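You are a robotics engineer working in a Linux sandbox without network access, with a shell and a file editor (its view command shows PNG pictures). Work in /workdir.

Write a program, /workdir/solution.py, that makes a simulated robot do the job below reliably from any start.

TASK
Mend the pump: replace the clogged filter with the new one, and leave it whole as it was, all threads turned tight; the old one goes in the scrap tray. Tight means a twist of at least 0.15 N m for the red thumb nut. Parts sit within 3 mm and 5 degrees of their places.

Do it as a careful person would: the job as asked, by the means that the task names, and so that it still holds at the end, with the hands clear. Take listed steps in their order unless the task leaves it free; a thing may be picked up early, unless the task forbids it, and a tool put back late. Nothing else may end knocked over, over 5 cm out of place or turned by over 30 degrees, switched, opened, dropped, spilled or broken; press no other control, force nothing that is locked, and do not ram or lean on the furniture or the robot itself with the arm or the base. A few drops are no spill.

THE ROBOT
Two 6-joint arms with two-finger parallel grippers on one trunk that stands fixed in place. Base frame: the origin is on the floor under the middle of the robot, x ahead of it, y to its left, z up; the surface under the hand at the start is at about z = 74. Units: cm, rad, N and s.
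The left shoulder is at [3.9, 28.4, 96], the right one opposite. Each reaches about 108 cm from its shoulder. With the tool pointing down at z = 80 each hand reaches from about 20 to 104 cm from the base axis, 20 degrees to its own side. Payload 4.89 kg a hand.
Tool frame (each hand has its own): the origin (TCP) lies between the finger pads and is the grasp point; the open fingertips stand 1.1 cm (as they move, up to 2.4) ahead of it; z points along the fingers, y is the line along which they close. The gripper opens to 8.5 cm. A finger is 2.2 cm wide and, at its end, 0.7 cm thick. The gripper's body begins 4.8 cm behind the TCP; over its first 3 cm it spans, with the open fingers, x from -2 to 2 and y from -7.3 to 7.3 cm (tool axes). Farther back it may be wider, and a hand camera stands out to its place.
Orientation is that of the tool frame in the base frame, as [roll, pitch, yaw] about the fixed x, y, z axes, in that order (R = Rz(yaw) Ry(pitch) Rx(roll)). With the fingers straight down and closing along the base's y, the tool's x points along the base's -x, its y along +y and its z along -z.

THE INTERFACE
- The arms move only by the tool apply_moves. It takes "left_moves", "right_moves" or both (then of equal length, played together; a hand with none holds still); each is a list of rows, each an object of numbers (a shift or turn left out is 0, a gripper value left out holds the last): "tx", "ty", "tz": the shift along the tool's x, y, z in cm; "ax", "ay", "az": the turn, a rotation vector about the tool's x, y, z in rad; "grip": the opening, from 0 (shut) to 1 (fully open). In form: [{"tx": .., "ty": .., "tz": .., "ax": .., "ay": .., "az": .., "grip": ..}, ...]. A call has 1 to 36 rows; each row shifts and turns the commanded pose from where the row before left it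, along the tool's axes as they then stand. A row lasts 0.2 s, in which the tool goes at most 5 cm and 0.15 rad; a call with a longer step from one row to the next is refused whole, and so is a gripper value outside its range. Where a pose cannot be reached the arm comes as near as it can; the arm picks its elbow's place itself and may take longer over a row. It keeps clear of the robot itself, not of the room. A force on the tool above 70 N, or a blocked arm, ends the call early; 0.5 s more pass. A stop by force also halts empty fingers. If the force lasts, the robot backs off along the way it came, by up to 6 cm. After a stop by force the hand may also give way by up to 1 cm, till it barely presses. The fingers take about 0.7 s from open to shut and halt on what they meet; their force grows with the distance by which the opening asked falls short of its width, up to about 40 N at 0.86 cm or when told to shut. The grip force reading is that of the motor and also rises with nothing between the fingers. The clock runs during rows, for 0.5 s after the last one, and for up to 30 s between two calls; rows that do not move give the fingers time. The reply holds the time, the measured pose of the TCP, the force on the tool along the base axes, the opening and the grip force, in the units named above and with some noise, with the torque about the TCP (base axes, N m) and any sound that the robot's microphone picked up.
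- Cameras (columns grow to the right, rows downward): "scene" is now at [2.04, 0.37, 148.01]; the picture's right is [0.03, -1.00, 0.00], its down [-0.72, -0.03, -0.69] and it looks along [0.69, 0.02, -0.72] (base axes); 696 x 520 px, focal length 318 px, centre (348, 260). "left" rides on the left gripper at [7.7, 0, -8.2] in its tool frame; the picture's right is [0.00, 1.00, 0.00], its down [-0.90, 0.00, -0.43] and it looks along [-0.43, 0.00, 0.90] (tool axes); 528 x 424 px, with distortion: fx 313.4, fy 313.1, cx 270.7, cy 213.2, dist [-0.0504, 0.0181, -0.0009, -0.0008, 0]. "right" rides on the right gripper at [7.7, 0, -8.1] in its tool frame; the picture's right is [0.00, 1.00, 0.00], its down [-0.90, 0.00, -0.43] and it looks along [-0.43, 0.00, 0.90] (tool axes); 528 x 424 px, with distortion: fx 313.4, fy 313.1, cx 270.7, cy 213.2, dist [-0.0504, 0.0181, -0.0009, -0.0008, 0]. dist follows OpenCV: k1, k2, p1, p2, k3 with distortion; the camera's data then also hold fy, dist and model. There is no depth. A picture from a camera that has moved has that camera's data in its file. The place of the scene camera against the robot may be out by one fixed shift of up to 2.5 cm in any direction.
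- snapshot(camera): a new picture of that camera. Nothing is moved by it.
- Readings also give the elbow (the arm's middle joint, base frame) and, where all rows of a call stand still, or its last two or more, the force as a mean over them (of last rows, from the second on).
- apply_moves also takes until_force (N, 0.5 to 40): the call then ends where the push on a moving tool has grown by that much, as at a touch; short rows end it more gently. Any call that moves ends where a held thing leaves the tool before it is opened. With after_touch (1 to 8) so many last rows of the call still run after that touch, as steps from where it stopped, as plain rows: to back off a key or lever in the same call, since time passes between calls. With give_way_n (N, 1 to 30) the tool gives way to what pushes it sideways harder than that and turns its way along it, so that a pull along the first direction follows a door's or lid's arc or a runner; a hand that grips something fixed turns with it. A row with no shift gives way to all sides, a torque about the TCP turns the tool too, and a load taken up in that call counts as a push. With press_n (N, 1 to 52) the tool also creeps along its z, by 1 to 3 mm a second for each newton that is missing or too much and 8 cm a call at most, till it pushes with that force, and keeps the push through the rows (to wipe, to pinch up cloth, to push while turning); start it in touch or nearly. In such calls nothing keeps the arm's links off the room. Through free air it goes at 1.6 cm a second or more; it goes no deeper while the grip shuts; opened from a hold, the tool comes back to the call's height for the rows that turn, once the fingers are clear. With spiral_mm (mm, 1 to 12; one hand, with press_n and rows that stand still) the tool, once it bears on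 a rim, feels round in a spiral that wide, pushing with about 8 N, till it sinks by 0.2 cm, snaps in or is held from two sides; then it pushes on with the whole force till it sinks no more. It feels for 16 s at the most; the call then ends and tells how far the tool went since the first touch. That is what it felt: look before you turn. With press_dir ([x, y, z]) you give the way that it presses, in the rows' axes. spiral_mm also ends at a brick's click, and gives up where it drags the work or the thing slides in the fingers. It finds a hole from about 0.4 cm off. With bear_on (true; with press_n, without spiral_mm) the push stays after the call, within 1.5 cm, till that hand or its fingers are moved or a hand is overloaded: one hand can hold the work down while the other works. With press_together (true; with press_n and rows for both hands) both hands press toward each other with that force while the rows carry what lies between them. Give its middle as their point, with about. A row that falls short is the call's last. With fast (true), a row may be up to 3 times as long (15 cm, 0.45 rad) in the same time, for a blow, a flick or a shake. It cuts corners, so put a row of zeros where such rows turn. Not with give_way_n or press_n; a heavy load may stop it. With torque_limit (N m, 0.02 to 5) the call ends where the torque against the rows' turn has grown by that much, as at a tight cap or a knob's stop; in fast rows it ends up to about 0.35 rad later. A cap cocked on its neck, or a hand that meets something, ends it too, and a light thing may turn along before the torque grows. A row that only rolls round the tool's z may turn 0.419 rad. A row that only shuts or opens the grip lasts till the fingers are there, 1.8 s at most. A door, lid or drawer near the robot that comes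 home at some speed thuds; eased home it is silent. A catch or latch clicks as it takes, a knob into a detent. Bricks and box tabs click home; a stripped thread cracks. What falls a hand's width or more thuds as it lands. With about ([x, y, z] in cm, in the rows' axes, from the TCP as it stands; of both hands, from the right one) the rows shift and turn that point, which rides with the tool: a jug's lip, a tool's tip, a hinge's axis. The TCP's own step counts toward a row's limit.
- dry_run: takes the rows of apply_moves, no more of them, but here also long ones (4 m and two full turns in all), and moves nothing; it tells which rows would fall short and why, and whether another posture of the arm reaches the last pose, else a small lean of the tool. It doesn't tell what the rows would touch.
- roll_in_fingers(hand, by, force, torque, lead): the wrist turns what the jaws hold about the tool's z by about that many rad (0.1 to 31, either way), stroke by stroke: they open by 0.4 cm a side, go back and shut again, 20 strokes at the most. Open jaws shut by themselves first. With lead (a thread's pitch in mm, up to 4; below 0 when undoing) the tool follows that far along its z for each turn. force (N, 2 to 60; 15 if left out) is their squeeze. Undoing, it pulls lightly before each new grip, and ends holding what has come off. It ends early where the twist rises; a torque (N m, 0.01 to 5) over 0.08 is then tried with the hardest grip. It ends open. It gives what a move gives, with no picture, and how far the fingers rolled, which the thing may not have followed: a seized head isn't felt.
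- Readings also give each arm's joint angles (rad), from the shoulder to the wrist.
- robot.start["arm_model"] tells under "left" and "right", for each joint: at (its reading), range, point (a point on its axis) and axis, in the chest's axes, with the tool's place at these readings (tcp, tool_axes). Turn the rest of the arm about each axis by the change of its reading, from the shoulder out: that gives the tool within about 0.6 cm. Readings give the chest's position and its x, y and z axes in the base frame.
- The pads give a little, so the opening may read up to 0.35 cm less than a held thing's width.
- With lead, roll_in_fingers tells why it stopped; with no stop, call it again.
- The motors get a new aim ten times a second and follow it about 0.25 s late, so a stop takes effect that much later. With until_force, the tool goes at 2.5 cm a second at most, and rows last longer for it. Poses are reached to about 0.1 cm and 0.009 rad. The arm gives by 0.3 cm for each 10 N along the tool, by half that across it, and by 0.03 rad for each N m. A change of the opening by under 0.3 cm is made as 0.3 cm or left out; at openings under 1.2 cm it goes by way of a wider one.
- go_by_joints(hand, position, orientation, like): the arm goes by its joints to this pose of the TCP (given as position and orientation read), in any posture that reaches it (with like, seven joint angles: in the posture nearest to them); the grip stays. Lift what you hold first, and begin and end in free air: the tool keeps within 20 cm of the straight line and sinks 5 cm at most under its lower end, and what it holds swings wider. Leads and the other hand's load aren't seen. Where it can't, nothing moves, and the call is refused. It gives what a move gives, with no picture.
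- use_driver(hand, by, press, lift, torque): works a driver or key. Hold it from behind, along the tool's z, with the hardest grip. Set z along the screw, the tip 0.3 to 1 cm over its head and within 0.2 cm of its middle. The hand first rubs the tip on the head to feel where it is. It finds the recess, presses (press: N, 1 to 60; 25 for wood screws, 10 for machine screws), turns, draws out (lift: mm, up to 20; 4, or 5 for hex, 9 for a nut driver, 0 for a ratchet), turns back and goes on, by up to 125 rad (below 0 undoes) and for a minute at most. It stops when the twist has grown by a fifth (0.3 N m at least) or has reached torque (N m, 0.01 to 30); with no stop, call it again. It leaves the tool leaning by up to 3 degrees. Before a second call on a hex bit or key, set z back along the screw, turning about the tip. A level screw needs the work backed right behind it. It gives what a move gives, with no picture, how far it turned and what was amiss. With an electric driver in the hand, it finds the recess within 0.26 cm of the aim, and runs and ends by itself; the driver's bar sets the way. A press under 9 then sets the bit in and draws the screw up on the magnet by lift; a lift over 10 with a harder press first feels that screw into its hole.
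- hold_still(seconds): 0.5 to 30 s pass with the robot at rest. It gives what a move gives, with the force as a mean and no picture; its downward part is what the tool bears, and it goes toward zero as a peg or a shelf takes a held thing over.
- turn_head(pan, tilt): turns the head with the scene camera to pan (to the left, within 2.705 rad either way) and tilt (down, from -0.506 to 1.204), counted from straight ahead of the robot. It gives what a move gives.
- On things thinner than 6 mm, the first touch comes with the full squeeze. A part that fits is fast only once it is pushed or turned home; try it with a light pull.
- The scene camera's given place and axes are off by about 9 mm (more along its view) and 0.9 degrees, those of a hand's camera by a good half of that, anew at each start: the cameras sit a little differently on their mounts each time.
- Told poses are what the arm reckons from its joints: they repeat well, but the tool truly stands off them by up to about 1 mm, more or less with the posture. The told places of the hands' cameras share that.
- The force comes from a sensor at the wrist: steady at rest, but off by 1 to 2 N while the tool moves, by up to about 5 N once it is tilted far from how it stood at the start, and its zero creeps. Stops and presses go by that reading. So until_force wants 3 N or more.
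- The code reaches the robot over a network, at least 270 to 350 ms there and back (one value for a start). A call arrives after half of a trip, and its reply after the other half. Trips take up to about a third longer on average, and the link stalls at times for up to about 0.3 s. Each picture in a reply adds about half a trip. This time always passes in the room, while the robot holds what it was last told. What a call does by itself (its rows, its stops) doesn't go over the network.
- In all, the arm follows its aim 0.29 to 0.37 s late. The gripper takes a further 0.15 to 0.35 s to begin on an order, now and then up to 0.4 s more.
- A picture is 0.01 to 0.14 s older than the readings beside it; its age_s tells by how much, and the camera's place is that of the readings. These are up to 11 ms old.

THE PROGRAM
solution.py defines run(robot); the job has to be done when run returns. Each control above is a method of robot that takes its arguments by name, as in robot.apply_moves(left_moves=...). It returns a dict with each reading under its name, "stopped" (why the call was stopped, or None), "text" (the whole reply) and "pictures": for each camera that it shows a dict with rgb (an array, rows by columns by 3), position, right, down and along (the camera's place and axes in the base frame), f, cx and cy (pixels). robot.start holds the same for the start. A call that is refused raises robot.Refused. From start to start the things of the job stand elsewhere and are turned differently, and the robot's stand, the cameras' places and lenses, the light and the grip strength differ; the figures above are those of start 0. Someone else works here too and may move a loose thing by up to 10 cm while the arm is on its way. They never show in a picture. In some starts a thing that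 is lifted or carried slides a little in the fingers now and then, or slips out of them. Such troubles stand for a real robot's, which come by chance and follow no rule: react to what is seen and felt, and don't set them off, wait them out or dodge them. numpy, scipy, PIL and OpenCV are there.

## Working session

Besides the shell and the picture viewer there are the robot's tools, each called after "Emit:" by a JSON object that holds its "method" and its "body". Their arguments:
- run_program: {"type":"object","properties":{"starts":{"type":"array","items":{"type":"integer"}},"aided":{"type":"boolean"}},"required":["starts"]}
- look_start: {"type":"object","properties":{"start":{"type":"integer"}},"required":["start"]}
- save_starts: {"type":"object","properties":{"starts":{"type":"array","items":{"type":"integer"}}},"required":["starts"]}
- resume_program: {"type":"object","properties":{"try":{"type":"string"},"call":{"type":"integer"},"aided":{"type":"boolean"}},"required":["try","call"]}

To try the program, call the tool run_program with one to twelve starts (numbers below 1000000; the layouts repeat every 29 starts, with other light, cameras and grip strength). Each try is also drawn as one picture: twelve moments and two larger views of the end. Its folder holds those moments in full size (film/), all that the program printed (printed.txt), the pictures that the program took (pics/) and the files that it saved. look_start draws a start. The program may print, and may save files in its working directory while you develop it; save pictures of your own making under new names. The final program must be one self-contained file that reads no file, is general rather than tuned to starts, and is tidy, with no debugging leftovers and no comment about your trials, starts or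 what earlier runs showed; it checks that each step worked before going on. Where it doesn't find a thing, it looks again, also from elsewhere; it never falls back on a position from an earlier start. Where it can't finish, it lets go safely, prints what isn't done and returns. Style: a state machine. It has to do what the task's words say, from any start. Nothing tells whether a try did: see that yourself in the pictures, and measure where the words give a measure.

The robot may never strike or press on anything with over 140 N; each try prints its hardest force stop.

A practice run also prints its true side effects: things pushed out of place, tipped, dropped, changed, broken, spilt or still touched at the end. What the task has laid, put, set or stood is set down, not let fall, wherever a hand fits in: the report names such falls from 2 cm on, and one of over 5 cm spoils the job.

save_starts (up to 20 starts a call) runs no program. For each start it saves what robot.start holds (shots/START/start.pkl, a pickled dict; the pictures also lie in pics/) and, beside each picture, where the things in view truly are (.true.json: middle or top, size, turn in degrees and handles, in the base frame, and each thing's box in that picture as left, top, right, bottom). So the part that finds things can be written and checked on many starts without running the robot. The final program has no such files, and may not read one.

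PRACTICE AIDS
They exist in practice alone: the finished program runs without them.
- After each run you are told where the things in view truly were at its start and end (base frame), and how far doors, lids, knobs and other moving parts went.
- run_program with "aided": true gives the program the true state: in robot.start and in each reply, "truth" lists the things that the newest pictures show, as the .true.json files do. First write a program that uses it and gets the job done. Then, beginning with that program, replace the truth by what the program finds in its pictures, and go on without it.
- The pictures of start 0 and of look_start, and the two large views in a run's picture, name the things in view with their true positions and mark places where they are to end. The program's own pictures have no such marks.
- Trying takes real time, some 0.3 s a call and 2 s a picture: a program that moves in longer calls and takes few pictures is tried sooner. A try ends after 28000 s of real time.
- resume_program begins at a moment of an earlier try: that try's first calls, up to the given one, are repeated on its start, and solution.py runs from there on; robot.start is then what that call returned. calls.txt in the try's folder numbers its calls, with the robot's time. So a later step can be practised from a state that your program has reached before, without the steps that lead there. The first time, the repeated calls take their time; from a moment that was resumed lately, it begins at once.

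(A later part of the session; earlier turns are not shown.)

```bash
cd /workdir && cat src/30_room.py src/40_arm.py
```

```text
# ---------------------------------------------------------------- finding the tray and the leaflet

@dataclass
class Tray:
    floor: np.ndarray     # the middle of its floor
    yaw: float

    def points(self):
        along = np.linspace(-1, 1, 23)
        edge = np.column_stack([along, np.ones_like(along), 0 * along]) * (TRAY_SIDE / 2 - 0.2)
        rim = np.concatenate([edge @ turned((self.yaw + k * np.pi / 2) * UP).T for k in range(4)])
        return np.concatenate([self.floor + rim + rise * UP for rise in (0.8, TRAY_RIM - TRAY_FLOOR)])

    def holds(self, place, radius):
        return max(abs((place - self.floor) @ turned(self.yaw * UP))[:2]) < TRAY_SIDE / 2 - radius


def find_tray(views, middle, reach):
    """The red square within reach of middle, a place on the board, or None."""
    cell, half = 0.3, TRAY_SIDE / 2
    grid = level_grid(middle + 0.6 * TRAY_RIM * UP, reach + 2 * half, cell)
    shown = sum(view.shows(grid).astype(np.float32) for view in views)
    red = sum(view.coloured("red", grid) for view in views) / np.maximum(shown, 1)
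    shown = np.minimum(shown, 1)
    best, best_score = None, 0.0
    for yaw in np.arange(0, np.pi / 2, np.pi / 30):
        out = abs(level_grid(np.zeros(3), 2 * half, cell) @ turned(yaw * UP)).max(axis=-1)
        inside, around = (band.astype(np.float32) / band.sum() for band in (out < half, abs(out - half - 1) < 0.8))
        red_in, shown_in, red_around = (cv2.filter2D(image, -1, kernel)
                                        for image, kernel in ((red, inside), (shown, inside), (red, around)))
        score = (2 * red_in - shown_in - red_around) * (red_in > 0.4) * (red_in > 0.6 * shown_in) * (red_around < 0.3)
        score *= np.linalg.norm((grid - middle)[..., :2], axis=-1) < reach
        if score.max() > best_score:
            place = grid[np.unravel_index(score.argmax(), score.shape)]
            best, best_score = Tray(at_height(place, middle[2] + TRAY_FLOOR), yaw), score.max()
    return best


class Leaflet:
    """A sheet that leans back on a flat foot. In its own frame the origin is the middle of the
    sheet's lower edge, and x points the way that the sheet faces."""
    HALF_WIDTH, FOOT, TOP = 21.0, np.array([-19.3, 0.0, 0.0]), np.array([-15.1, 0.0, 26.4])

    def __init__(self, values, table):
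        """values: x, y, the turn, and two small leans for when it has been stood on something."""
        self.axes = turned(values[2] * UP) @ turned([values[3], values[4], 0.0])
        self.origin = np.array([values[0], values[1], 0.0])
        self.origin[2] = table + 0.15 - self.panel(self.FOOT, [0, 1], [-1, 1])[:, 2].min()

    def panel(self, end, shares, sides):
        """Points of the sheet (end is TOP) or the foot (FOOT), at shares of its length and half width."""
        local = np.outer(shares, end)[:, None] + np.outer(sides, [0.0, self.HALF_WIDTH, 0.0])
        return self.origin + local.reshape(-1, 3) @ self.axes.T

    def points(self):
        """The sheet, the foot and the ribs between them."""
        sides = np.linspace(-1, 1, 43)
        ribs = [self.panel(self.FOOT + share * (0.8 * self.TOP - self.FOOT), [0.6, 0.8, 1], [-0.6, 0.6])
                for share in np.linspace(0, 1, 12)]
        return np.concatenate([self.panel(self.TOP, np.linspace(0, 1, 31), sides),
                               self.panel(self.FOOT, np.linspace(0, 1, 20), sides), *ribs])


def leaflet_guesses(views, papers, pump, table):
    """For each way that it may face, where a leaflet turned toward the pump covers the most paper."""
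    cell, shares = 1.5, (0.02, 0.15, 0.3, 0.5, 0.7, 0.95)
    grid = level_grid(at_height(pump, table), 75, cell)
    layers = [sum(view.sample(paper, grid + share * Leaflet.TOP[2] * UP) for view, paper in zip(views, papers))
              for share in shares]
    guesses = []
    for facing in spokes(72):
        yaw = np.arctan2(facing[1], facing[0])
        ahead, aside, _ = np.moveaxis(level_grid(np.zeros(3), 30, cell) @ turned(yaw * UP), -1, 0)

        def along(layer, distance):
            band = (abs(aside) < Leaflet.HALF_WIDTH) & (abs(ahead - distance) < 1)
            return cv2.filter2D(layer, -1, band.astype(np.float32) / band.sum())

        score = sum(along(layer, share * Leaflet.TOP[0] - 0.5) for layer, share in zip(layers, shares))
        score += 3 * (along(layers[0], -1.5) - along(layers[0], 1.5))
        score[(np.linalg.norm((grid - pump)[..., :2], axis=-1) > 48) | ((pump - grid) @ facing < 4)] = -np.inf
        guesses.append((score.max(), *grid[np.unravel_index(score.argmax(), score.shape)][:2], yaw, 0.0, 0.0))
    peaks = [guess for k, guess in enumerate(guesses) if guess == max((guesses * 3)[k + 68:k + 77])]
    return [np.array(guess[1:]) for guess in sorted(peaks, reverse=True)[:4]]


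def find_leaflet(views, pump, table):
    """The leaflet near the pump, found as the one large colourless thing on the table, or None."""
    knowns = [view.clear * (1 - view.mask("dark") * (view.tool is not None)) for view in views]
    papers = [np.clip((0.2 - view.mask("vivid")) / 0.15, -1, 1) * known * (1.0 if view.tool else 0.4)
              for view, known in zip(views, knowns)]
    scale = np.array([1, 1, 0.05, 0.04, 0.04])

    def mismatch(scaled, gap):
        """Low where paper lies just inside the leaflet's edges and something else just outside."""
        leaflet, along, sides = Leaflet(scaled * scale, table), np.linspace(0.03, 0.97, 24), np.linspace(-1, 1, 40)
        lines = []
        for step in np.array([-1, -0.35, 1, 0.35]) * gap:
            ends = np.array([-1, 1]) * (1 + step / Leaflet.HALF_WIDTH)
            lines.append(np.concatenate([
                leaflet.panel(Leaflet.TOP, along, ends), leaflet.panel(Leaflet.FOOT, along[::2], ends),
                leaflet.panel(Leaflet.TOP, [0, 1], sides) + np.repeat([leaflet.axes[:, 0], UP], 40, axis=0) * step,
                leaflet.panel(Leaflet.FOOT, [1], sides[::2]) - leaflet.axes[:, 0] * step]))
        total = 6 * abs(scaled[3:]).sum()
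        for view, paper, known in zip(views, papers, knowns):
            pixels = view.project(np.reshape(lines, (2, -1, 3)))
            inside, outside = read(paper, pixels)
            total += ((outside - inside) * read(known, pixels).min(axis=0)).sum()
        return total

    def refine(scaled, gaps):
        for gap in gaps:
            options = {"initial_simplex": scaled + np.eye(6, 5) * gap, "xatol": 0.1 * gap, "fatol": 1, "maxfev": 150}
            scaled = minimize(mismatch, scaled, (gap,), method="Nelder-Mead", options=options).x
        return scaled

    rough = [refine(guess / scale, (3.0, 1.5)) for guess in leaflet_guesses(views, papers, pump, table)]
    best = refine(min(rough, key=lambda scaled: mismatch(scaled, 1.5)), (0.7, 0.3))
    return Leaflet(best * scale, table) if mismatch(best, 1.0) < -60 else None


# ---------------------------------------------------------------- the arms

class Blocked(Exception):
    """A move through what should have been free air was stopped."""


class Slipped(Exception):
    """The robot stopped a move because the held thing seemed to leave the fingers."""


class Arm:
    """One arm, worked with its fingers straight down. The robot's rows are steps from the pose last
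    commanded, so that pose (aim, aim_axes) is kept here beside the measured one (place, axes)."""
    UPPER_ARM, FOREARM = 42.5, 39.2
    WRIST_UP, WRIST_BACK, WRIST_ASIDE = 24.2, 10.0, 13.4
    ROLL = 2.9            # how far the wrist rolls either way
    WIDE = 8.5
    ROWS = 36

    def __init__(self, robot, side):
        self.robot, self.side, self.sign = robot, side, 1 if side == "left" else -1
        self.base = np.add(robot.start["chest position"], robot.start["arm_model"][side]["point"][0])
        self.mount_error = np.zeros(6)
        self.note(robot.start)
        self.aim, self.aim_axes = self.place, self.axes

    def note(self, reply):
        self.stopped = reply["stopped"] or ""
        self.place = np.array(reply[f"{self.side}_position"], float)
        self.axes = Rotation.from_euler("xyz", reply[f"{self.side}_orientation"]).as_matrix()
        self.push = reply[f"{self.side}_force"][2]
        self.twist = reply[f"{self.side}_wrist_torque"][2]
        self.opening = reply[f"{self.side}_opening"]

    # ---- geometry

    def heading(self, place):
        """The direction of the arm's plane when the TCP is at place."""
        x, y = (place - self.base)[:2]
        return np.arctan2(y, x) + self.sign * np.arcsin(self.WRIST_ASIDE / np.hypot(x, y))

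    @property
    def yaw(self):
        heading = self.heading(self.aim)
        return heading + (np.arctan2(self.aim_axes[1, 0], self.aim_axes[0, 0]) - heading) % (2 * np.pi) - np.pi

    def wrist(self, place):
        """The wrist's three joints, from the tool inward."""
        ahead, left = turned(self.heading(place) * UP).T[:2]
        steps = [self.WRIST_UP * UP, -self.WRIST_BACK * ahead, self.sign * self.WRIST_ASIDE * left]
        return place + np.cumsum(steps, axis=0)

    def slack(self, place):
        """By how much the arm could stretch farther, short of a straight elbow."""
        return self.UPPER_ARM + self.FOREARM - 0.6 - np.linalg.norm(self.wrist(place)[2] - self.base)

    def within_reach(self, place):
        while self.slack(place) < 0:
            place = place + 0.3 * unit(at_height(self.base - place, 0))
        return place

    def clearance(self, place, yaw, opening, points):
        """The gap that hand, camera, wrist and forearm leave to points when the TCP is at place."""
        axes, (top, back, inner) = upright(yaw), self.wrist(place)
        span, along = np.linalg.norm(inner - self.base), unit(inner - self.base)
        near = (span ** 2 + self.UPPER_ARM ** 2 - self.FOREARM ** 2) / (2 * span)
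        elbow = self.base + near * along + np.sqrt(max(self.UPPER_ARM ** 2 - near ** 2, 0)) * unit(UP - along[2] * along)
        limbs = [(place + axes @ [0, -5.3, -6.8], place + axes @ [0, 5.3, -6.8], 2.3),
                 (place + axes @ [3, 0, -12], place + axes @ [8.2, 0, -9.3], 3.3),
                 (place + 10 * UP, top, 4.2), (top, back, 5.5), (back, inner, 5.5), (inner, elbow, 5.0)]
        gaps, local = [], (points - place) @ axes
        for one, other, radius in limbs:
            share = np.clip((points - one) @ (other - one) / np.sum((other - one) ** 2), 0, 1)
            gaps.append(np.linalg.norm(points - one - np.outer(share, other - one), axis=1).min() - radius)
        for box in finger_boxes(opening):
            gaps.append(np.linalg.norm(local - np.clip(local, box.min(axis=0), box.max(axis=0)), axis=1).min())
        return min(gaps)

    # ---- motion

    def follow(self, poses, grip=None, **limits):
        """Go through poses, one a row. Returns False if one of the limits ended the move early."""
        for first in range(0, len(poses), self.ROWS):
            start, rows = self.aim, []
            place, axes = self.aim, self.aim_axes
            for next_place, next_axes in poses[first:first + self.ROWS]:
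                step = [*(next_place - place) @ axes, *Rotation.from_matrix(axes.T @ next_axes).as_rotvec()]
                rows.append({key: round(float(value), 6) for key, value in zip(("tx", "ty", "tz", "ax", "ay", "az"), step)})
                place, axes = next_place, next_axes
            if grip is not None:
                rows[0]["grip"] = float(np.clip(grip / self.WIDE, 0, 1))
            self.note(self.robot.apply_moves(**{f"{self.side}_moves": rows}, **limits))
            if "row's line" in self.stopped:
                way = unit(place - start)
                place = start + way * ((self.place - start) @ way)
            elif self.stopped:
                place, axes = self.place, self.axes
            self.aim, self.aim_axes = place, axes
            if "left the tool" in self.stopped:
                raise Slipped
            if self.stopped and not (limits and "asked" in self.stopped):
                raise Blocked(self.stopped)
            if self.stopped:
                return False
        return True

    def move(self, place, yaw=None, grip=None, step=4.0, **limits):
        """Go straight to place, step cm a row, and roll the wrist to yaw as far as it will go."""
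        start, start_yaw, heading = self.aim, self.yaw, self.heading(place)
        turn = np.clip(start_yaw if yaw is None else yaw, heading - self.ROLL, heading + self.ROLL) - start_yaw
        lean = Rotation.from_matrix(self.aim_axes @ upright(start_yaw).T).as_rotvec()
        count = int(np.ceil(max(np.linalg.norm(place - start) / step, np.linalg.norm(lean) / 0.04, 1)))
        on_the_way = np.clip(turn, -0.14 * count, 0.14 * count)
        poses = [(start + share * (place - start), turned((1 - share) * lean) @ upright(start_yaw + share * on_the_way))
                 for share in np.arange(1, count + 1) / count]
        rolls = np.linspace(on_the_way, turn, int(np.ceil(abs(turn - on_the_way) / 0.41)) + 1)[1:]
        return self.follow(poses + [(place, upright(start_yaw + roll)) for roll in rolls], grip, **limits)

    def to_height(self, z, **options):
        return self.move(at_height(self.aim, z), **options)

    def feel_down(self, z, force=4.0, step=0.15):
        """Sink slowly to z. Returns True if the same resistance was met twice on the way."""
        last = np.inf
        while not self.to_height(z, step=step, until_force=force):
            if last - self.place[2] < 0.12:
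                return True
            last, step = self.place[2], 0.1
        return False

    def settle(self, place):
        """Go to place and take out what the joints' friction leaves of a sideways error."""
        self.move(place, step=1.0)
        for _ in range(3):
            if apart(self.place, place) < 0.035:
                break
            self.move(self.aim + at_height(place - self.place, 0))

    def screw(self, turn, step=0.41, **limits):
        """Roll the wrist, anticlockwise from above, and rise as a nut does."""
        rolls = np.linspace(0, turn, int(np.ceil(abs(turn) / step)) + 1)[1:]
        return self.follow([(self.aim + PITCH * roll / (2 * np.pi) * UP, upright(self.yaw + roll)) for roll in rolls],
                           **limits)

    def wait(self, rows=2):
        self.follow([(self.aim, self.aim_axes)] * rows)

    def grip(self, opening):
        self.follow([(self.aim, self.aim_axes)], opening)

    def look(self):
        view = View(self.robot.snapshot(camera=self.side)["pictures"][self.side], self.mount_error)
        view.hide_fingers(self.place, self.axes, self.opening)
        return view
```

```bash
cd /workdir && sed -n 1,330p src/50_mender.py
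```

```text
# ---------------------------------------------------------------- what is known of the bench

class Bench:
    """Where things were last seen."""

    def __init__(self):
        self.pump = np.array([0.0, 0.0, TABLE + BOARD_THICK])  # where the rod's axis meets the board
        self.stack = [OLD, SCREEN, CAGE, NUT]                  # what is on the rod, from the bottom
        self.loose = {}                                        # the sightings of parts that lie about
        self.tray = self.leaflet = None
        self.overhead = []                                     # views of the whole board

    @property
    def board(self):
        return self.pump[2]

    @property
    def scrapped(self):
        return bool(self.tray and OLD in self.loose and self.tray.holds(self.loose[OLD].place, OLD.radius - 0.5))

    def seat(self, part):
        return self.pump + (part.seat + part.face) * UP

    def place_of(self, part):
        return self.seat(part) if part in self.stack else self.loose[part].place

    def bodies(self, but=None):
        """Points on each thing that stands on the table."""
        bodies = [drum(self.pump + 6.2 * UP, 6.1, 6.2), drum(self.pump + NUT.seat * UP, 3.0, 4.5)]
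        bodies = [] if but in self.stack else bodies
        bodies += [thing.points() for thing in (self.leaflet, self.tray) if thing]
        return bodies + [drum(seen.place + (part.height - part.face) * UP, part.radius, part.height)
                         for part, seen in self.loose.items() if part != but]

    def obstacles(self, but=None):
        return np.concatenate([self.pump[None], *self.bodies(but)])

    def unobstructed(self, view):
        """The view without the leaflet, whose drawings look like the parts."""
        return view.without([self.leaflet.points()] if self.leaflet else [])

    def candidates(self, view, part, near, reach):
        """Fits of a part that lies in the tray, on the board, aslant on the board's edge or on the table."""
        for floor in (self.board, self.board - BOARD_THICK):
            for seen in level_fits(view, part, at_height(near, floor + part.face), reach):
                around = seen.place + (part.radius + 1.2) * spokes(36)
                board, same = (view.share(colour, around) for colour in ("teal", part.colour))
                if self.tray and self.tray.holds(seen.place, 1.0):
                    place = view.on_plane(view.project(seen.place), self.tray.floor + part.face * UP)[0]
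                    seen = fit_outline(view, part, [*place, *seen.pose[3:]])
                elif (board < 0.1 if floor == self.board else board > 0.45) or same > 0.3 + board and part is not OLD:
                    continue
                elif board < 0.9 and seen.in_view > 0.8:
                    aslant = fit_outline(view, part, seen.pose, FREE)
                    seen = aslant if aslant.tilt > 0.1 and aslant.support > seen.support + 0.08 else seen
                yield seen

    def sight(self, views, part, near, reach):
        """Look for a loose part within reach of near, and note where it is."""
        taken = [self.pump] + [seen.place for other, seen in self.loose.items() if other != part]
        found = [seen for view in views for seen in self.candidates(self.unobstructed(view), part, near, reach)
                 if seen.sure and (reach <= STRAY or seen.support > 0.7)
                 and min(apart(seen.place, place) for place in taken) > 2.5]
        if not found:
            return None
        self.loose[part] = max(found, key=lambda seen: seen.support)
        return self.loose[part]

    def refresh(self, view, but=None):
        """Follow loose parts that are no longer where the view should show them."""
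        for part, seen in list(self.loose.items()):
            face = seen.place + 0.7 * part.radius * spokes(16)
            if part != but and view.shows(face).all() and view.coloured(part.colour, face).mean() < 0.6:
                self.sight([view], part, seen.place, STRAY)

    def free_spots(self, radius):
        """Places on the bare board with room for the fingers round a part, the nearest to the pump first."""
        cell = 1.0
        grid = level_grid(self.pump, 30, cell)
        bare = np.max([view.coloured("teal", grid) for view in self.overhead], axis=0)
        disc = (np.linalg.norm(level_grid(np.zeros(3), radius + 2, cell), axis=-1) <= radius + 2).astype(np.float32)
        spots = grid[cv2.filter2D(bare, -1, disc / disc.sum(), borderType=cv2.BORDER_CONSTANT) > 0.97]
        spots = spots[cKDTree(self.obstacles()[:, :2]).query(spots[:, :2])[0] > radius + 3]
        return spots[np.argsort(np.linalg.norm(spots - self.pump, axis=1))]


@dataclass
class Hold:
    """How a part sits in the fingers: its place and its axis in the tool's frame."""
    place: np.ndarray
    axis: np.ndarray

    @classmethod
    def of(cls, arm, place, axis):
        centred = np.array([1, 0, 1])  # along y the fingers centre and right it
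        return cls((place - arm.place) @ arm.axes * centred, unit(axis @ arm.axes * centred))

    @property
    def askew(self):
        return abs(self.place[0]) > 0.6 or abs(self.axis[0]) > 0.1


# ---------------------------------------------------------------- the state machine

class Mender:
    CRUISE, HIGH, REST = 17.0, 30.0, 34.0   # heights of the TCP above the board
    STROKE = 1.8 * np.pi                    # nine lobes, so that the pads meet the same flats again
    TIGHT = 0.15

    def __init__(self, robot):
        self.robot, self.bench = robot, Bench()
        self.arms = [Arm(robot, side) for side in ("left", "right")]
        self.arm = self.main = self.arms[0]   # the arm at work, and the one that does the fine work
        self.scene = None
        self.part = self.hold = None
        self.nut_seat = None                  # the height at which the seated nut shows
        self.twist = 0.0
        self.visits = Counter()

    def run(self):
        state = self.survey
        while state:
            self.visits[state, self.part] += 1
            if self.visits[state, self.part] > (24 if state in (self.screw, self.unscrew) else 10):
                state = self.give_up
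            try:
                state = state()
            except Slipped:
                state = self.carry if self.hold else self.back_off
            except (Blocked, self.robot.Refused):
                state = self.back_off

    # ---- states: getting to know the bench

    def survey(self):
        """Find the pump roughly and pick the arm on the side away from the tray, where the spare lies."""
        bench = self.bench
        for arm in self.arms:
            self.rest(arm)
        self.scene = self.scene_view()
        for view in self.overviews(skip_scene=self.visits[self.survey, None] > 1):
            nut = find_nut(view, TABLE + BOARD_THICK + ROD_TOP)
            if nut is not None:
                bench.pump = nut - ROD_TOP * UP
                tray = find_tray([view], bench.pump, 35)
                middle = bench.pump + 0.5 * (bench.pump - tray.floor) if tray else bench.pump
                self.main = max(self.arms, key=lambda arm: arm.slack(middle))
                self.use(self.main)
                return self.gauge
        return self.give_up

    def gauge(self):
        """Calibrate the main hand's camera on the pump, and feel for the height of the cage."""
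        arm, bench, views = self.arm, self.bench, []
        top = bench.seat(CAGE)
        arm.mount_error[:] = 0
        for height, yaws in ((self.HIGH, (-2.1, 0.0, 2.1)), (self.CRUISE, (2.1, 0.0, -2.1))):
            for yaw in yaws:
                arm.move(arm.within_reach(top + (height - NUT.seat) * UP), yaw, Arm.WIDE)
                views.append(arm.look())
            top = calibrate(views, top)
            if top is None:
                return self.survey
        lead = tip_lead(NUT.opening)
        arm.move(top + (lead + 2.6) * UP, grip=NUT.opening)
        if not arm.feel_down(top[2] + lead - 2.6):
            return self.survey
        bench.pump = at_height(top, arm.place[2] - lead - NUT.seat - 0.06)
        arm.mount_error[3:] += (bench.seat(CAGE) - top) @ views[0].told_axes
        arm.to_height(arm.aim[2] + NUT.tips)
        bench.overhead = views[:3]
        return self.take_stock

    def take_stock(self):
        """Find the leaflet, the tray and the new filter in the views from above."""
        bench, views = self.bench, list(self.bench.overhead)
        nut = find_nut(self.scene, bench.board + ROD_TOP)
        if nut is not None and apart(nut, bench.pump) < 8:
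            self.scene.mount_error[3:] += at_height(bench.pump - nut, 0) @ self.scene.told_axes
            views.append(self.scene)
        bench.leaflet = find_leaflet(views, bench.pump, bench.board - BOARD_THICK)
        bench.tray = find_tray([bench.unobstructed(view) for view in bench.overhead], bench.pump, 40)
        bench.sight(bench.overhead, NEW, bench.pump, 45)
        return self.choose

    def search(self):
        """Look over the table from several places for the tray and the parts that are missing."""
        bench = self.bench
        if not self.hold:
            self.use(self.main)
        for aside, yaw in ((0, 0), (0, 3), (20, 3), (20, 0), (-20, 0), (-20, -3)):
            self.travel(self.arm.within_reach(bench.pump + [0, aside * self.arm.sign, self.HIGH]), yaw)
            view = self.look()
            bench.tray = bench.tray or find_tray([bench.unobstructed(view)], bench.pump, 45)
            for part in self.missing():
                bench.sight([view], part, bench.pump, 50)
            if bench.tray and not self.missing():
                return self.carry if self.hold else self.choose
        return self.give_up

    def choose(self):
        """Name the next part to move."""
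        bench = self.bench
        if self.missing() or not bench.tray:
            return self.search
        if OLD in bench.stack:
            self.part = bench.stack[-1]
            return self.unscrew if self.part is NUT else self.fetch
        if NUT in bench.stack:
            return self.screw
        self.part = WHOLE[len(bench.stack)] if bench.scrapped else OLD
        return self.fetch

    # ---- states: moving a part

    def fetch(self):
        """Look at the part from above and from close by, and grip it."""
        part, bench = self.part, self.bench
        place = bench.place_of(part)
        arm, yaw, gap = self.approach(part, place)
        if gap < 0.1:
            return self.uncover
        self.use(arm)
        if not arm.mount_error.any():
            return self.align_helper
        self.travel(at_height(place, bench.board + self.CRUISE), yaw, part.opening)
        axis = UP
        for reach in () if part in bench.stack else (STRAY, 1.0):
            view = arm.look()
            bench.refresh(view, but=part)
            seen = bench.sight([view], part, place, reach)
            if not seen:
                del bench.loose[part]
                return self.search
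            if apart(seen.place, place) > 1.5:
                return self.fetch
            place, axis = seen.place, seen.axis
            arm.move(place + part.hover_height * UP)
        if part in bench.stack:
            arm.move(place + part.hover_height * UP)
            self.note(locate(arm.look(), part, place, 0.5))
        z = place[2] + part.grip_height
        if arm.feel_down(z, step=0.4):
            if arm.place[2] > z + 0.6:
                return self.back_off
            arm.to_height(arm.aim[2] + 0.4)
        return self.carry if self.close_on(place, axis) else self.back_off

    def align_helper(self):
        """Set the second hand's camera by what it sees of the pump."""
        arm, bench = self.arm, self.bench
        part = bench.stack[-1] if bench.stack else PLATE
        self.travel(bench.pump + self.CRUISE * UP, np.sin(self.visits[self.align_helper, self.part] - 1), Arm.WIDE)
        view = arm.look()
        fits = [locate(view, part, bench.seat(part) + rise * UP, 2.5, SHIFTED) for rise in (0, -1, 1)]
        if not any(fits):
            return self.align_helper
        seen = max(filter(None, fits), key=lambda fit: fit.support)
        arm.mount_error[3:] += (bench.seat(part) - seen.place) @ view.told_axes
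        return self.fetch

    def carry(self):
        """Lift the part, see that it has come along, and send it on its way."""
        arm, part, bench = self.arm, self.part, self.bench
        arm.to_height(max(arm.aim[2], bench.board + self.CRUISE), step=1.0 if part in bench.stack else 3.0)
        bench.loose.pop(part, None)
        if part in bench.stack:
            bench.stack.remove(part)
        if not self.check_hold():
            return self.lost
        if part is OLD:
            return self.scrap
        return self.park if OLD in bench.stack or arm is not self.main or self.hold.askew else self.thread

    def park(self):
        """Set the part down on a bare spot of the board."""
        arm, part = self.arm, self.part
        spot = self.free_spot()
        if spot is None:
            return self.give_up
        self.travel(spot + self.CRUISE * UP, arm.yaw)
        view = self.check_hold()
        if not view:
            return self.lost
        self.bench.refresh(view)
        room = np.concatenate([spot + radius * spokes(24) for radius in np.arange(1, part.radius + 2.5, 0.5)])
        if sum(view.coloured(colour, room).mean() for colour in ("red", "yellow")) > 0.02:
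            self.bench.overhead = [old.without([room]) for old in self.bench.overhead]
            return self.park
        return self.set_down(self.bench.board)

    def scrap(self):
        """Set the clogged filter down in the middle of the tray."""
        arm, bench = self.arm, self.bench
        floor = bench.tray.floor
        above = arm.within_reach(at_height(floor, bench.board + self.CRUISE))
        yaw, gap = self.best_yaw(arm, OLD, floor + OLD.face * UP)
        if apart(above, floor) > 1.2 or gap < 0.3:
            return self.park
        self.travel(above, yaw)
        view = self.check_hold()
        if not view:
            return self.lost
        bench.tray = find_tray([bench.unobstructed(view)], at_height(floor, bench.board), STRAY)
        if not bench.tray:
            return self.search
        return self.set_down(floor[2]) if apart(bench.tray.floor, floor) < 1.0 else self.scrap

    def thread(self):
        """Lower the part over the rod to its seat; where it catches, try a little to each side."""
        arm, part, bench = self.arm, self.part, self.bench
        self.travel(bench.pump + self.CRUISE * UP, 1.5 if part is NUT and arm.yaw < 0 else arm.yaw)
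        entry = bench.pump + (ROD_TOP + 0.3) * UP
        goal = bench.board + (ROD_TOP - NUT_SINKS if part is NUT else part.seat)
        for aside in [np.zeros(3), *(0.13 * spokes(4)), *(0.26 * spokes(6))]:
            if not self.check_hold():
                return self.lost
            if self.hold.askew:
                break
            arm.move(at_height(entry + aside - self.held(part.bore), arm.aim[2]))
            arm.settle(entry + aside - self.held(part.bore))
            z = goal - self.held(0)[2]
            arm.feel_down(z - 0.25, 4.0 if part.soft else 6.0, 0.2)
            if arm.place[2] < z + 0.22:
                return self.seat
            arm.to_height(entry[2] - self.held(part.bore)[2])
        arm.to_height(bench.board + self.CRUISE)
        return self.park

    def seat(self):
```

```bash
cd /workdir && sed -n 331,640p src/50_mender.py; cat dev/wrap.py
```

```text
        """Let go of the part on the rod, the nut after its first turn, and see that it sits right."""
        arm, part, bench = self.arm, self.part, self.bench
        if part is NUT:
            arm.screw(arm.heading(arm.aim) - self.STROKE / 2 - arm.yaw, 0.25, torque_limit=0.2)
        self.let_go()
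        bench.stack.append(part)
        if part is NUT:
            return self.screw
        arm.to_height(bench.seat(NUT)[2] + 2.0)
        seen = locate(arm.look(), part, bench.seat(part), 0.4)
        self.note(seen)
        if seen and part is not SCREEN:
            bench.pump[:2] = seen.place[:2]
        return self.choose

    def note(self, seen):
        return seen

    def lost(self):
        """The part is not in the fingers: see whether it is on the rod, else search for it."""
        arm, part, bench = self.arm, self.part, self.bench
        self.hold = None
        self.travel(bench.pump + self.CRUISE * UP, arm.yaw, Arm.WIDE)
        if locate(arm.look(), part, bench.seat(part), 0.5, SHIFTED):
            bench.stack.append(part)
        return self.choose

    def uncover(self):
        return self.give_up

    # ---- states: the nut

    def unscrew(self):
        """One stroke that undoes the nut; once it should be free, a light pull tells whether it is."""
        arm, strokes = self.arm, self.visits[self.unscrew, NUT]
        rise = self.straddle_nut(-self.STROKE / 2)
        if rise is None:
            return self.back_off
        unloaded = arm.push
        arm.grip(0.0 if rise < 0.05 else NUT.width - NUT.squeeze)
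        arm.screw(self.STROKE)
        if strokes * self.STROKE / (2 * np.pi) * PITCH < NUT_TRAVEL:
            return self.unscrew
        arm.to_height(arm.aim[2] + 0.35, step=0.1)
        arm.wait()
        if arm.push < unloaded - 2.0:
            arm.to_height(arm.aim[2] - 0.35, step=0.1)
            return self.unscrew
        self.hold = Hold.of(arm, arm.place - NUT.grip_height * UP, UP)
        return self.carry

    def screw(self):
        """One stroke that runs the nut down, slowly where it may meet the cage."""
        arm = self.arm
        rise = self.straddle_nut(self.STROKE / 2)
        if rise is None:
            return self.back_off
        arm.grip(NUT.width - NUT.squeeze)
        if rise > 0.25:
            arm.screw(-self.STROKE, torque_limit=0.25)
            return self.screw
        return self.screw if arm.screw(-self.STROKE, 0.16, torque_limit=self.TIGHT) else self.tighten

    def tighten(self):
        """With the hardest grip, turn on in small steps till the wrist feels about twice the twist asked for."""
        arm = self.arm
        lobe = np.pi / 5
        arm.grip(NUT.opening)
        arm.move(arm.aim, arm.yaw + (arm.heading(arm.aim) + Arm.ROLL - arm.yaw) // lobe * lobe)
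        unloaded = []
        for _ in range(4):
            arm.wait()
            unloaded.append(arm.twist)
        arm.grip(0.0)
        twists = []
        while len(twists) < 30 and self.twist < 1.9 * self.TIGHT:
            arm.screw(-0.07)
            twists.append(arm.twist - np.mean(unloaded))
            self.twist = max(self.twist, sum(twists[-3:]) / 3)
            if len(twists) > 5 and self.twist < 0.4 * self.TIGHT:
                break
        arm.grip(NUT.opening)
        return self.inspect if self.twist > 1.3 * self.TIGHT else self.screw

    # ---- states: the end

    def inspect(self):
        """See that the nut sits as low as it did at first."""
        arm = self.arm
        rise = self.straddle_nut(arm.yaw - arm.heading(arm.aim))
        if rise is None or rise > 0.25:
            self.twist = 0.0
            return self.give_up
        return self.retire

    def retire(self):
        self.rest(self.arm)
        print(f"The pump is mended; the nut was tightened with {self.twist:.2f} N m.")

    def back_off(self):
        """Something was not as expected: go up, and begin the step again."""
        arm = self.arm
        if not self.hold and self.part:
            arm.grip(max(arm.opening, self.part.opening))
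        arm.move(arm.within_reach(at_height(arm.aim, max(arm.aim[2] + 2, self.bench.board + self.CRUISE))))
        return self.carry if self.hold else self.choose if self.bench.overhead else self.survey

    def give_up(self):
        """Set down what is held, clear the hands and tell what is left to do."""
        bench = self.bench
        with suppress(Blocked, Slipped, self.robot.Refused):
            if self.hold:
                spot = self.free_spot()
                if spot is not None:
                    self.travel(spot + self.CRUISE * UP, self.arm.yaw)
                self.arm.feel_down(bench.board - BOARD_THICK, step=0.4)
            if self.part:
                self.let_go()
            self.rest(self.arm)
        undone = [f"the {part.name} is not on the pump" for part in WHOLE if part not in bench.stack]
        if not bench.scrapped:
            undone.append("the clogged filter is not in the scrap tray")
        print("Not done:", "; ".join(undone + ["the nut is not known to be seated and tight"]))

    # ---- looking

    def scene_view(self):
        return View(self.robot.snapshot(camera="scene")["pictures"]["scene"], np.zeros(6))

    def overviews(self, skip_scene):
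        """Views of the table: by the head, by each hand from high up, and by the head turned aside."""
        if not skip_scene:
            yield self.scene
        for arm in self.arms:
            self.use(arm)
            arm.move(np.array([68.0, 10.0 * arm.sign, TABLE + BOARD_THICK + self.REST]), 0.0, Arm.WIDE)
            yield arm.look()
        for pan in (0.6, -0.6, 0.0):
            self.robot.turn_head(pan=pan, tilt=0.75)
            yield self.scene_view()

    def missing(self):
        known = [*self.bench.stack, *self.bench.loose, self.hold and self.part]
        return [part for part in (OLD, *WHOLE) if part not in known]

    def look(self):
        """A view by the working hand, with what it holds blanked out."""
        return self.without_held(self.arm.look())

    def without_held(self, view):
        if not self.hold:
            return view
        part = self.part
        return view.without([drum(self.arm.place + self.held(part.height), part.radius + 0.3, part.height)])

    def check_hold(self):
        """Note whether the part has slid in the fingers. Returns the view, or None if the part is gone."""
        arm, part, view = self.arm, self.part, self.arm.look()
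        if part.soft:
            part = replace(part, squash=tuple(arm.axes[:, 1] * (1 - arm.opening / part.width)))
        seen = self.pinched() and find_held(view, part)
        if not seen:
            return None
        shift, sight_line = seen.place - arm.place - self.held(part.face), unit(seen.place - view.place)
        self.note((seen, shift @ arm.axes, np.linalg.norm(np.cross(shift, sight_line)), shift @ sight_line))
        if np.linalg.norm(np.cross(shift, sight_line)) > 0.16 or abs(shift @ sight_line) > 0.8 or seen.tilt > 0.1:
            self.hold = Hold.of(arm, seen.place, seen.axis)
        return self.without_held(view)

    def pinched(self):
        """Whether the fingers have stopped on the part; a soft one does not tell."""
        part = self.part
        return part.soft or -0.7 * part.squeeze < self.arm.opening - part.width < 0.4

    def held(self, height):
        """From the TCP to the point of the held part's axis at that height above its foot."""
        return self.arm.axes @ (self.hold.place + (height - self.part.face) * self.hold.axis)

    # ---- choosing a way

    def best_yaw(self, arm, part, place):
        """The yaw, near the present one, that leaves room to reach down to a part at place, and the gap left."""
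        points, grip = self.bench.obstacles(but=part), place + part.grip_height * UP
        if arm.slack(grip + 3 * UP) < 0:
            return arm.yaw, -np.inf
        yaws = np.append(arm.yaw, arm.heading(grip) + np.linspace(-1, 1, 37) * (Arm.ROLL - 0.1))
        gaps = np.array([min(arm.clearance(grip + rise * UP, yaw, part.opening, points) for rise in (0, 2, 6))
                         for yaw in yaws])
        awkward = np.maximum(abs(yaws - arm.heading(grip)) - 2.4, 0)
        best = np.argmax(np.minimum(gaps, 3.0) - 0.1 * abs(yaws - arm.yaw) - 0.5 * awkward)
        return yaws[best], gaps[best]

    def approach(self, part, place):
        """The arm, the yaw and the gap for gripping a part: the main arm unless the other does better."""
        choices = []
        for arm in self.arms:
            yaw, gap = self.best_yaw(arm, part, place)
            merit = min(gap, 0.8) + 0.3 * (arm is self.main)
            if part is OLD and arm.slack(at_height(self.bench.tray.floor, self.bench.board + self.CRUISE)) < 0.5:
                merit -= 0.6
            choices.append((merit, (arm, yaw, gap)))
        return max(choices, key=lambda choice: choice[0])[1]

    def free_spot(self):
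        """The nearest place on the board where the held part can be set down and taken up again."""
        part, points = self.part, self.bench.obstacles()
        for spot in self.bench.free_spots(part.radius):
            grip = spot + (part.face + part.grip_height) * UP
            if (min(arm.slack(spot + self.CRUISE * UP) for arm in (self.arms if part is OLD else (self.arm, self.main))) > 1
                    and self.arm.clearance(grip, self.arm.yaw, part.opening, points) > 2.5):
                return spot
        return None

    # ---- moving

    def use(self, arm):
        if arm is not self.arm:
            self.rest(self.arm)
        self.arm = arm

    def rest(self, arm):
        """Take a hand up, over the leaflet and out to its side."""
        z = self.bench.board + self.REST
        if arm.aim[2] < self.bench.board + self.CRUISE:
            arm.to_height(self.bench.board + self.CRUISE)
        arm.move(arm.within_reach(at_height(arm.aim, max(z, arm.aim[2]))))
        arm.move(np.array([50.0, 42.0 * arm.sign, z]), 0.0, Arm.WIDE)

    def travel(self, place, yaw, grip=None):
        """Go up, over and down to place, at cruising height or as much higher as clears everything."""
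        arm, points = self.arm, self.bench.obstacles()
        for z in self.bench.board + np.linspace(self.CRUISE, self.REST, 7):
            start, end = (arm.within_reach(at_height(spot, max(z, spot[2]))) for spot in (arm.aim, place))
            if all(arm.clearance(spot, roll, arm.opening, points) > 2
                   for spot, roll in product(np.linspace(start, end, 8), np.linspace(arm.yaw, yaw, 5))):
                break
        if np.linalg.norm(start - arm.aim) > 0.1:
            arm.move(start)
        arm.move(end, yaw, grip)
        if np.linalg.norm(end - place) > 0.1:
            arm.move(arm.within_reach(place))

    def close_on(self, place, axis):
        """Grip the part that lies at place. Returns whether the fingers met it."""
        arm, part = self.arm, self.part
        with suppress(Slipped):  # a soft part's giving way can read as a slip
            arm.grip(part.width - part.squeeze)
        self.hold = Hold.of(arm, place, axis) if self.pinched() else None
        return bool(self.hold)

    def let_go(self):
        self.hold = None
        self.arm.grip(self.part.opening)

    def set_down(self, floor):
        """Lower the held part till it stands, let go, and see where it lies. Returns the next state."""
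        arm, part, bench = self.arm, self.part, self.bench
        z = floor - self.held(0)[2] + part.radius * abs(self.hold.axis[0])
        arm.to_height(z + 3.0, step=3.0)
        if not arm.feel_down(z - 1.2, step=0.3) or arm.place[2] > z + 1.2:
            return self.back_off
        place = arm.place + self.held(part.face)
        self.let_go()
        arm.to_height(bench.board + self.CRUISE)
        bench.sight([arm.look()], part, place, 2.0)
        return self.choose

    def straddle_nut(self, roll):
        """Open the fingers round the nut, the wrist rolled by roll from its middle. Returns how far
        the nut has risen from its seat, or None if it is not seen."""
        arm, seat = self.arm, self.bench.seat(NUT)
        yaw = arm.heading(seat) + roll
        if apart(arm.aim, seat) > 0.5:
            self.travel(at_height(seat, self.bench.board + self.CRUISE), yaw)
        if abs(arm.opening - NUT.opening) > 0.3:
            arm.grip(NUT.opening)
        arm.move(at_height(seat, arm.aim[2]), yaw)
        guess = min(arm.place[2] - NUT.grip_height, seat[2] + NUT_TRAVEL)
        seen = locate(arm.look(), NUT, at_height(seat, guess), 0.5, SHIFTED)
        self.note(seen)
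        if not seen:
            return None
        self.nut_seat = self.nut_seat or seen.place[2]
        rise = seen.place[2] - self.nut_seat
        z = seat[2] + np.clip(rise, 0, NUT_TRAVEL) + NUT.grip_height
        if abs(z - arm.aim[2]) > 0.08:
            arm.to_height(z, step=0.5)
        return rise


def run(robot):
    Mender(robot).run()


# ---- dev wrapper
import pickle as _pickle, time as _time, traceback as _tb
_run = run
class _Rec:
    def __init__(s, robot):
        s._r = robot; s.start = robot.start; s.Refused = robot.Refused; s._f = open('log.pkl', 'wb'); s._n = 0; s.t = 0
        s._put('start', {}, robot.start)
    def _put(s, name, kw, r):
        q = dict(r); q['pictures'] = {c: {k: v for k, v in p.items() if k != 'rgb'} for c, p in (r.get('pictures') or {}).items()}
        s.t = r.get('time_s', s.t)
        _pickle.dump((s._n, name, kw, q, _STATE[0]), s._f); s._f.flush(); s._n += 1
    def __getattr__(s, name):
        def call(**kw):
            r = getattr(s._r, name)(**kw); s._put(name, kw, r); return r
        return call
_STATE = ['']; _REC = [None]
def _log(*a):
    with open('trace.txt', 'a') as f: print(f'#{_REC[0]._n-1} {_REC[0].t:.0f}s', *a, file=f)
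np.set_printoptions(suppress=True, precision=2, linewidth=200)
def _show(v):
    if isinstance(v, Sighting): return f'<{v.pose[:5]} s{v.support:.2f} v{v.in_view:.2f} c{v.colour:.2f}>'
    if isinstance(v, Part): return v.name
    if isinstance(v, View): return 'view'
    if isinstance(v, Arm): return v.side
    if isinstance(v, (float, np.floating)): return f'{v:.2f}'
    if isinstance(v, (tuple, list)): return '(' + ','.join(map(_show, v)) + ')'
    if isinstance(v, np.ndarray) and v.size > 9: return 'array'
    if isinstance(v, np.ndarray): return str(v.ravel())
    return getattr(v, '__name__', None) or str(v)
def _trace(cls, name, state=False):
    f = getattr(cls, name, None)
    if f is None: return
    def g(self, *a, **k):
        if state:
            _STATE[0] = name + ':' + (self.part.name if getattr(self, 'part', None) else ''); _log('==', _STATE[0])
            with open('mounts.pkl', 'wb') as m: _pickle.dump({x.side: x.mount_error for x in self.arms}, m)
        try: r = f(self, *a, **k)
        except Exception as e: _log('  ', name, 'raised', repr(e)[:200]); raise
        if not state: _log('  ', name, '' if name == 'note' else _show(a), '->', _show(r), *([self.place] if cls is Arm else []))
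        return r
    g.__name__ = name; setattr(cls, name, g)
for _n in 'survey gauge take_stock choose uncover unscrew fetch align_helper carry park scrap thread seat lost screw tighten inspect search back_off retire give_up right'.split(): _trace(Mender, _n, True)
for _n in 'see_held approach free_spot straddle_nut note'.split(): _trace(Mender, _n)
_trace(Bench, 'sight')
for _n in 'feel_down settle'.split(): _trace(Arm, _n)
_follow = Arm.follow
def _f(self, *a, **k):
    try: return _follow(self, *a, **k)
    finally:
        with open('aims.txt', 'a') as f: print(_REC[0]._n - 1, *self.aim.round(3), round(self.yaw, 3), file=f)
Arm.follow = _f
def run(robot):
    _REC[0] = _Rec(robot); t = _time.time()
    try: _run(_REC[0])
    except Exception: _log(_tb.format_exc()); print(_tb.format_exc()[-600:])
    _log('end real', round(_time.time() - t), 'cpu', round(_time.process_time()))
```

```bash
cd /workdir && cat dev/lib.py dev/calls.py dev/events.py dev/ed.py; ls runs exp dev
```

```text
import re,glob,json,pickle,sys,os,time
exec(''.join(open(f).read() for f in sorted(glob.glob('/workdir/src/*.py'))))
np.set_printoptions(suppress=True,precision=3,linewidth=200)
def pic(path):
    c=json.load(open(path[:-4]+'.json')); c['rgb']=cv2.imread(path)[:,:,::-1]; return c
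def pk(path):
    r=pickle.load(open(path,'rb')); return list(r['pictures'].values())[0], {t['name']:t for t in r.get('truth',[]) if 'centre' in t}
def shot(s):
    d=pickle.load(open(f'/workdir/shots/{s}/start.pkl','rb')); T={}
    for c in ('scene','left','right'):
        for t in json.load(open(f'/workdir/shots/{s}/pics/000_{c}.true.json'))['things']:
            if 'centre' in t: T[t['name']]=t
    return d,T
def save(ims,cols,name='a'):
    h=max(i.shape[0] for i in ims); w=max(i.shape[1] for i in ims); rows=-(-len(ims)//cols)
    M=np.zeros((rows*h,cols*w,3),np.uint8)
    for k,im in enumerate(ims): M[k//cols*h:k//cols*h+im.shape[0],k%cols*w:k%cols*w+im.shape[1]]=np.clip(im,0,255)
    cv2.imwrite(f'/workdir/v/{name}.png',M[:,:,::-1])
def oldviews(s):
    m=np.zeros(6); V=[]
    for i in range(6):
        r=pickle.load(open(f'/workdir/runs/010_start{s}/v{i}.pkl','rb')); v=View(list(r['pictures'].values())[0],m); v.hide_fingers(*r['pose'],8.5); V.append(v)
    T={}
    for i in range(6): T.update(pk(f'/workdir/runs/010_start{s}/v{i}.pkl')[1])
    return V,T
def draw(v,part,fit,size=300):
    c=v.project(fit.place); r=part.radius/v.pixel_size(fit.place)*1.45; k=size/2/r
    A=np.array([[k,0,size/2-k*c[0]],[0,k,size/2-k*c[1]]])
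    im=cv2.warpAffine(v.rgb+(1-v.clear[...,None])*np.float32([0,0,50]),A,(size,size),flags=cv2.INTER_CUBIC)
    for p in v.project(outline_points(part,fit.pose,60)[0]): cv2.circle(im,tuple(np.round(A@[*p,1]).astype(int)),1,(255,0,255),-1)
    for p in fit.edge[fit.good]: cv2.circle(im,tuple(np.round(A@[*p,1]).astype(int)),1,(0,255,0),-1)
    return im

def resid(v,part,f):
    e=((f.edge-v.project(outline_points(part,f.pose,FINE)[0]))*f.across).sum(1)*v.pixel_size(f.place); o=outline(part,FINE); out=''
    key=o[1]*10+o[2]
    for k in sorted(set(key),reverse=True):
        m=(key==k)&f.good; out+=f' [{m.sum()} {e[m].mean() if m.any() else 0:.3f}]'
    return out
def startviews(d):
    V={c:View(p,np.zeros(6)) for c,p in d['pictures'].items()}
    for h in ('left','right'): V[h].hide_fingers(np.array(d[h+'_position']),Rotation.from_euler('xyz',d[h+'_orientation']).as_matrix(),8.5)
    return V
def leaf_err(L,T):
    if L is None or 'pump leaflet' not in T: return None if L is None else ('?',L.origin,np.degrees(np.arctan2(L.axes[1,0],L.axes[0,0])).round())
    t=T['pump leaflet']; c=L.origin+L.axes@[-9.65,0,13.1]
    return (c-t['centre']).round(1), round((np.degrees(np.arctan2(L.axes[1,0],L.axes[0,0]))+90-t['yaw']+180)%360-180,1), round(np.degrees(np.arccos(L.axes[2,2])),1)
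class Log:
    """entries: n,name,kw,reply,state ; views by n"""
    def __init__(s,d):
        s.d=d=d if d.startswith('/') else glob.glob(f'/workdir/runs/{d}')[0]; s.E=[]; f=open(d+'/log.pkl','rb')
        while True:
            try: s.E.append(pickle.load(f))
            except Exception: break
        s.mount={c:np.zeros(6) for c in ('scene','left','right')}; s.T={}; s.snaps=[]; last=None
        for n,name,kw,r,st in s.E:
            for t in r.get('truth') or []:
                if 'centre' in t: s.T.setdefault(t['name'],t)
            if 'left_position' in r: last=r
            for c in r['pictures']: s.snaps.append((n,c,st,last))
    def truth(s,n): return {t['name']:t for t in s.E[n][3].get('truth') or [] if 'centre' in t}
    def rgb(s,n,c): return cv2.imread(sorted(glob.glob(f'{s.d}/pics/*_{c}.png'),key=lambda f:int(os.path.basename(f).split('_')[0]))[[e[0] for e in s.snaps if e[1]==c].index(n)])[:,:,::-1]
    def view(s,n,c=None):
        n,c,st,r=[e for e in s.snaps if e[0]==n and c in (None,e[1])][0]
        v=View({**s.E[n][3]['pictures'][c],'rgb':s.rgb(n,c)},s.mount[c]); v.n=n
        if c!='scene': v.hide_fingers(np.array(r[c+'_position']),Rotation.from_euler('xyz',r[c+'_orientation']).as_matrix(),r[c+'_opening']); v.opening=r[c+'_opening']
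        return v
    def hand(s): return [s.view(n,c) for n,c,_,_ in s.snaps if n and c!='scene']
    def scene(s): return [s.view(n,c) for n,c,_,_ in s.snaps if c=='scene']
class End(Exception): pass
class Fake:
    class Refused(Exception): pass
    def __init__(s,L,upto=10**9): s.L,s.n,s.upto=L,0,min(upto,len(L.E)-1); s.start=s.reply()
    def reply(s):
        r=dict(s.L.E[s.n][3]); r['pictures']={c:{**p,'rgb':s.L.rgb(s.n,c)} for c,p in r['pictures'].items()}; return r
    def __getattr__(s,name):
        def call(**kw):
            if s.n>=s.upto or s.L.E[s.n+1][1]!=name: raise End(s.n)
            s.n+=1; return s.reply()
        return call
def replay(L,upto=10**9):
    m=Mender(Fake(L,upto))
    try: m.run()
    except End as e:
        if e.args[0]<min(upto,len(L.E)-1): print('diverged at',e)
    for a in m.arms: L.mount[a.side][:]=a.mount_error
    return m
def calibrated(d):
    L=Log(d)
    for k,v in pickle.load(open(L.d+'/mounts.pkl','rb')).items(): L.mount[k][:]=v
    return L
exec(open('/workdir/dev/lib.py').read())
L=Log(sys.argv[1]); a,b=int(sys.argv[2]),int(sys.argv[3]); t0=0
N={'thumb nut':'red thumb nut'}
for n,name,kw,r,st in L.E:
    t=r.get('time_s',t0)
    if a<=n<=b:
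        part=st.split(':')[-1]; part=N.get(part,part)
        if name=='snapshot':
            T=L.truth(n); print(n,st.split(':')[0],'snap',*[(k[:8],T[k]['centre'],T[k]['yaw'],T[k]['tilt']) for k in [part]+sys.argv[4:] if k in T])
        elif name=='apply_moves':
            h='left' if 'left_moves' in kw else 'right'; rows=kw[h+'_moves']
            snd=[l for l in r['text'].split('\n') if 'sound' in l or 'heard' in l]
            print(n,f'{t-t0:.1f}s',len(rows),'rows','g%.1f'%(rows[0]['grip']*8.5) if 'grip' in rows[0] else '',r[h+'_position'],'F',r[h+'_force'],'Tz',r[h+'_wrist_torque'][2],'op',r[h+'_opening'],r[h+'_gripper_force'],(r['stopped'] or '')[8:62],*snd)
    t0=t
exec(open('/workdir/dev/lib.py').read())
# things that moved while not near the hand; slips; in-hand slides
P={p.name:p for p in (CAGE,SCREEN,OLD,NEW)}; P['red thumb nut']=NUT
for d in sum([sorted(glob.glob(f'/workdir/runs/{a}')) for a in sys.argv[1:]],[]):
    L=Log(d); last={}; out=[]; inhand=None
    for n,name,kw,r,st in L.E:
        part=st.split(':')[-1]
        if 'left_position' in r: pose=r
        if r.get('stopped') and 'asked' not in r['stopped']:
            h='left' if 'left_moves' in kw else 'right'; out.append(f"#{n} {st} STOP {r['stopped'][8:62]} z{r[h+'_position'][2]} op{r[h+'_opening']}")
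        for l in r['text'].split('\n'):
            if re.search('sound|heard|thud|crack|click',l): out.append(f'#{n} {st} {l[:80]}')
        for k,t in L.truth(n).items():
            if k in last and apart(t['centre'],last[k][1])>0.8 and not (part and part in k and not st.startswith(('fetch','search'))) : out.append(f"#{last[k][0]}-{n} {st} MOVED {k} {last[k][1]}->{t['centre']}")
            last[k]=(n,t['centre'])
            if name=='snapshot' and part and part in k and kw['camera']!='scene':
                h=kw['camera']; R=Rotation.from_euler('xyz',pose[h+'_orientation']).as_matrix(); loc=(np.array(t['centre'])-pose[h+'_position'])@R
                if pose[h+'_opening']<P[k].width+0.3 and np.linalg.norm(loc)<4:
                    loc[2]+=P[k].height/2-P[k].face-P[k].grip_height
                    if (np.abs(loc).max()>0.25 or t['tilt']>2) and (inhand is None or np.abs(inhand-loc).max()>0.15): out.append(f'#{n} {st} inhand {loc.round(2)} tilt {t["tilt"]}'); inhand=loc
    print('---',os.path.basename(d)); print('\n'.join(out[:14]))
def ed(f,*pairs):
    import glob
    p=glob.glob(f'/workdir/src/{f}*')[0] if not f.startswith('/') else f; s=open(p).read()
    for a,b in zip(pairs[::2],pairs[1::2]):
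        if isinstance(a,tuple):
            i=s.index(a[0]); j=s.index(a[1],i); assert s.count(a[0])==1,a; s=s[:i]+b+s[j:]
        else:
            assert s.count(a)==1,(s.count(a),a); s=s.replace(a,b)
    open(p,'w').write(s)
dev:
base0.py
base1.py
calls.py
colstat.py
ed.py
events.py
lib.py
list.py
mont.py
t1.py
t2.py
t3.py
t4.py
t5.py
t6.py
wrap.py

exp:
survey.py

runs:
003_start9
004_start9
005_start0
006_start0
007_start0
008_start0
010_start16
010_start20
010_start21
010_start28
011_start1
011_start12
011_start15
011_start17
011_start2
011_start23
011_start24
011_start27
011_start50
011_start57
011_start6
011_start9
012_start1
012_start9
013_start1
013_start17
013_start2
013_start20
013_start3
013_start4
013_start57
013_start9
```

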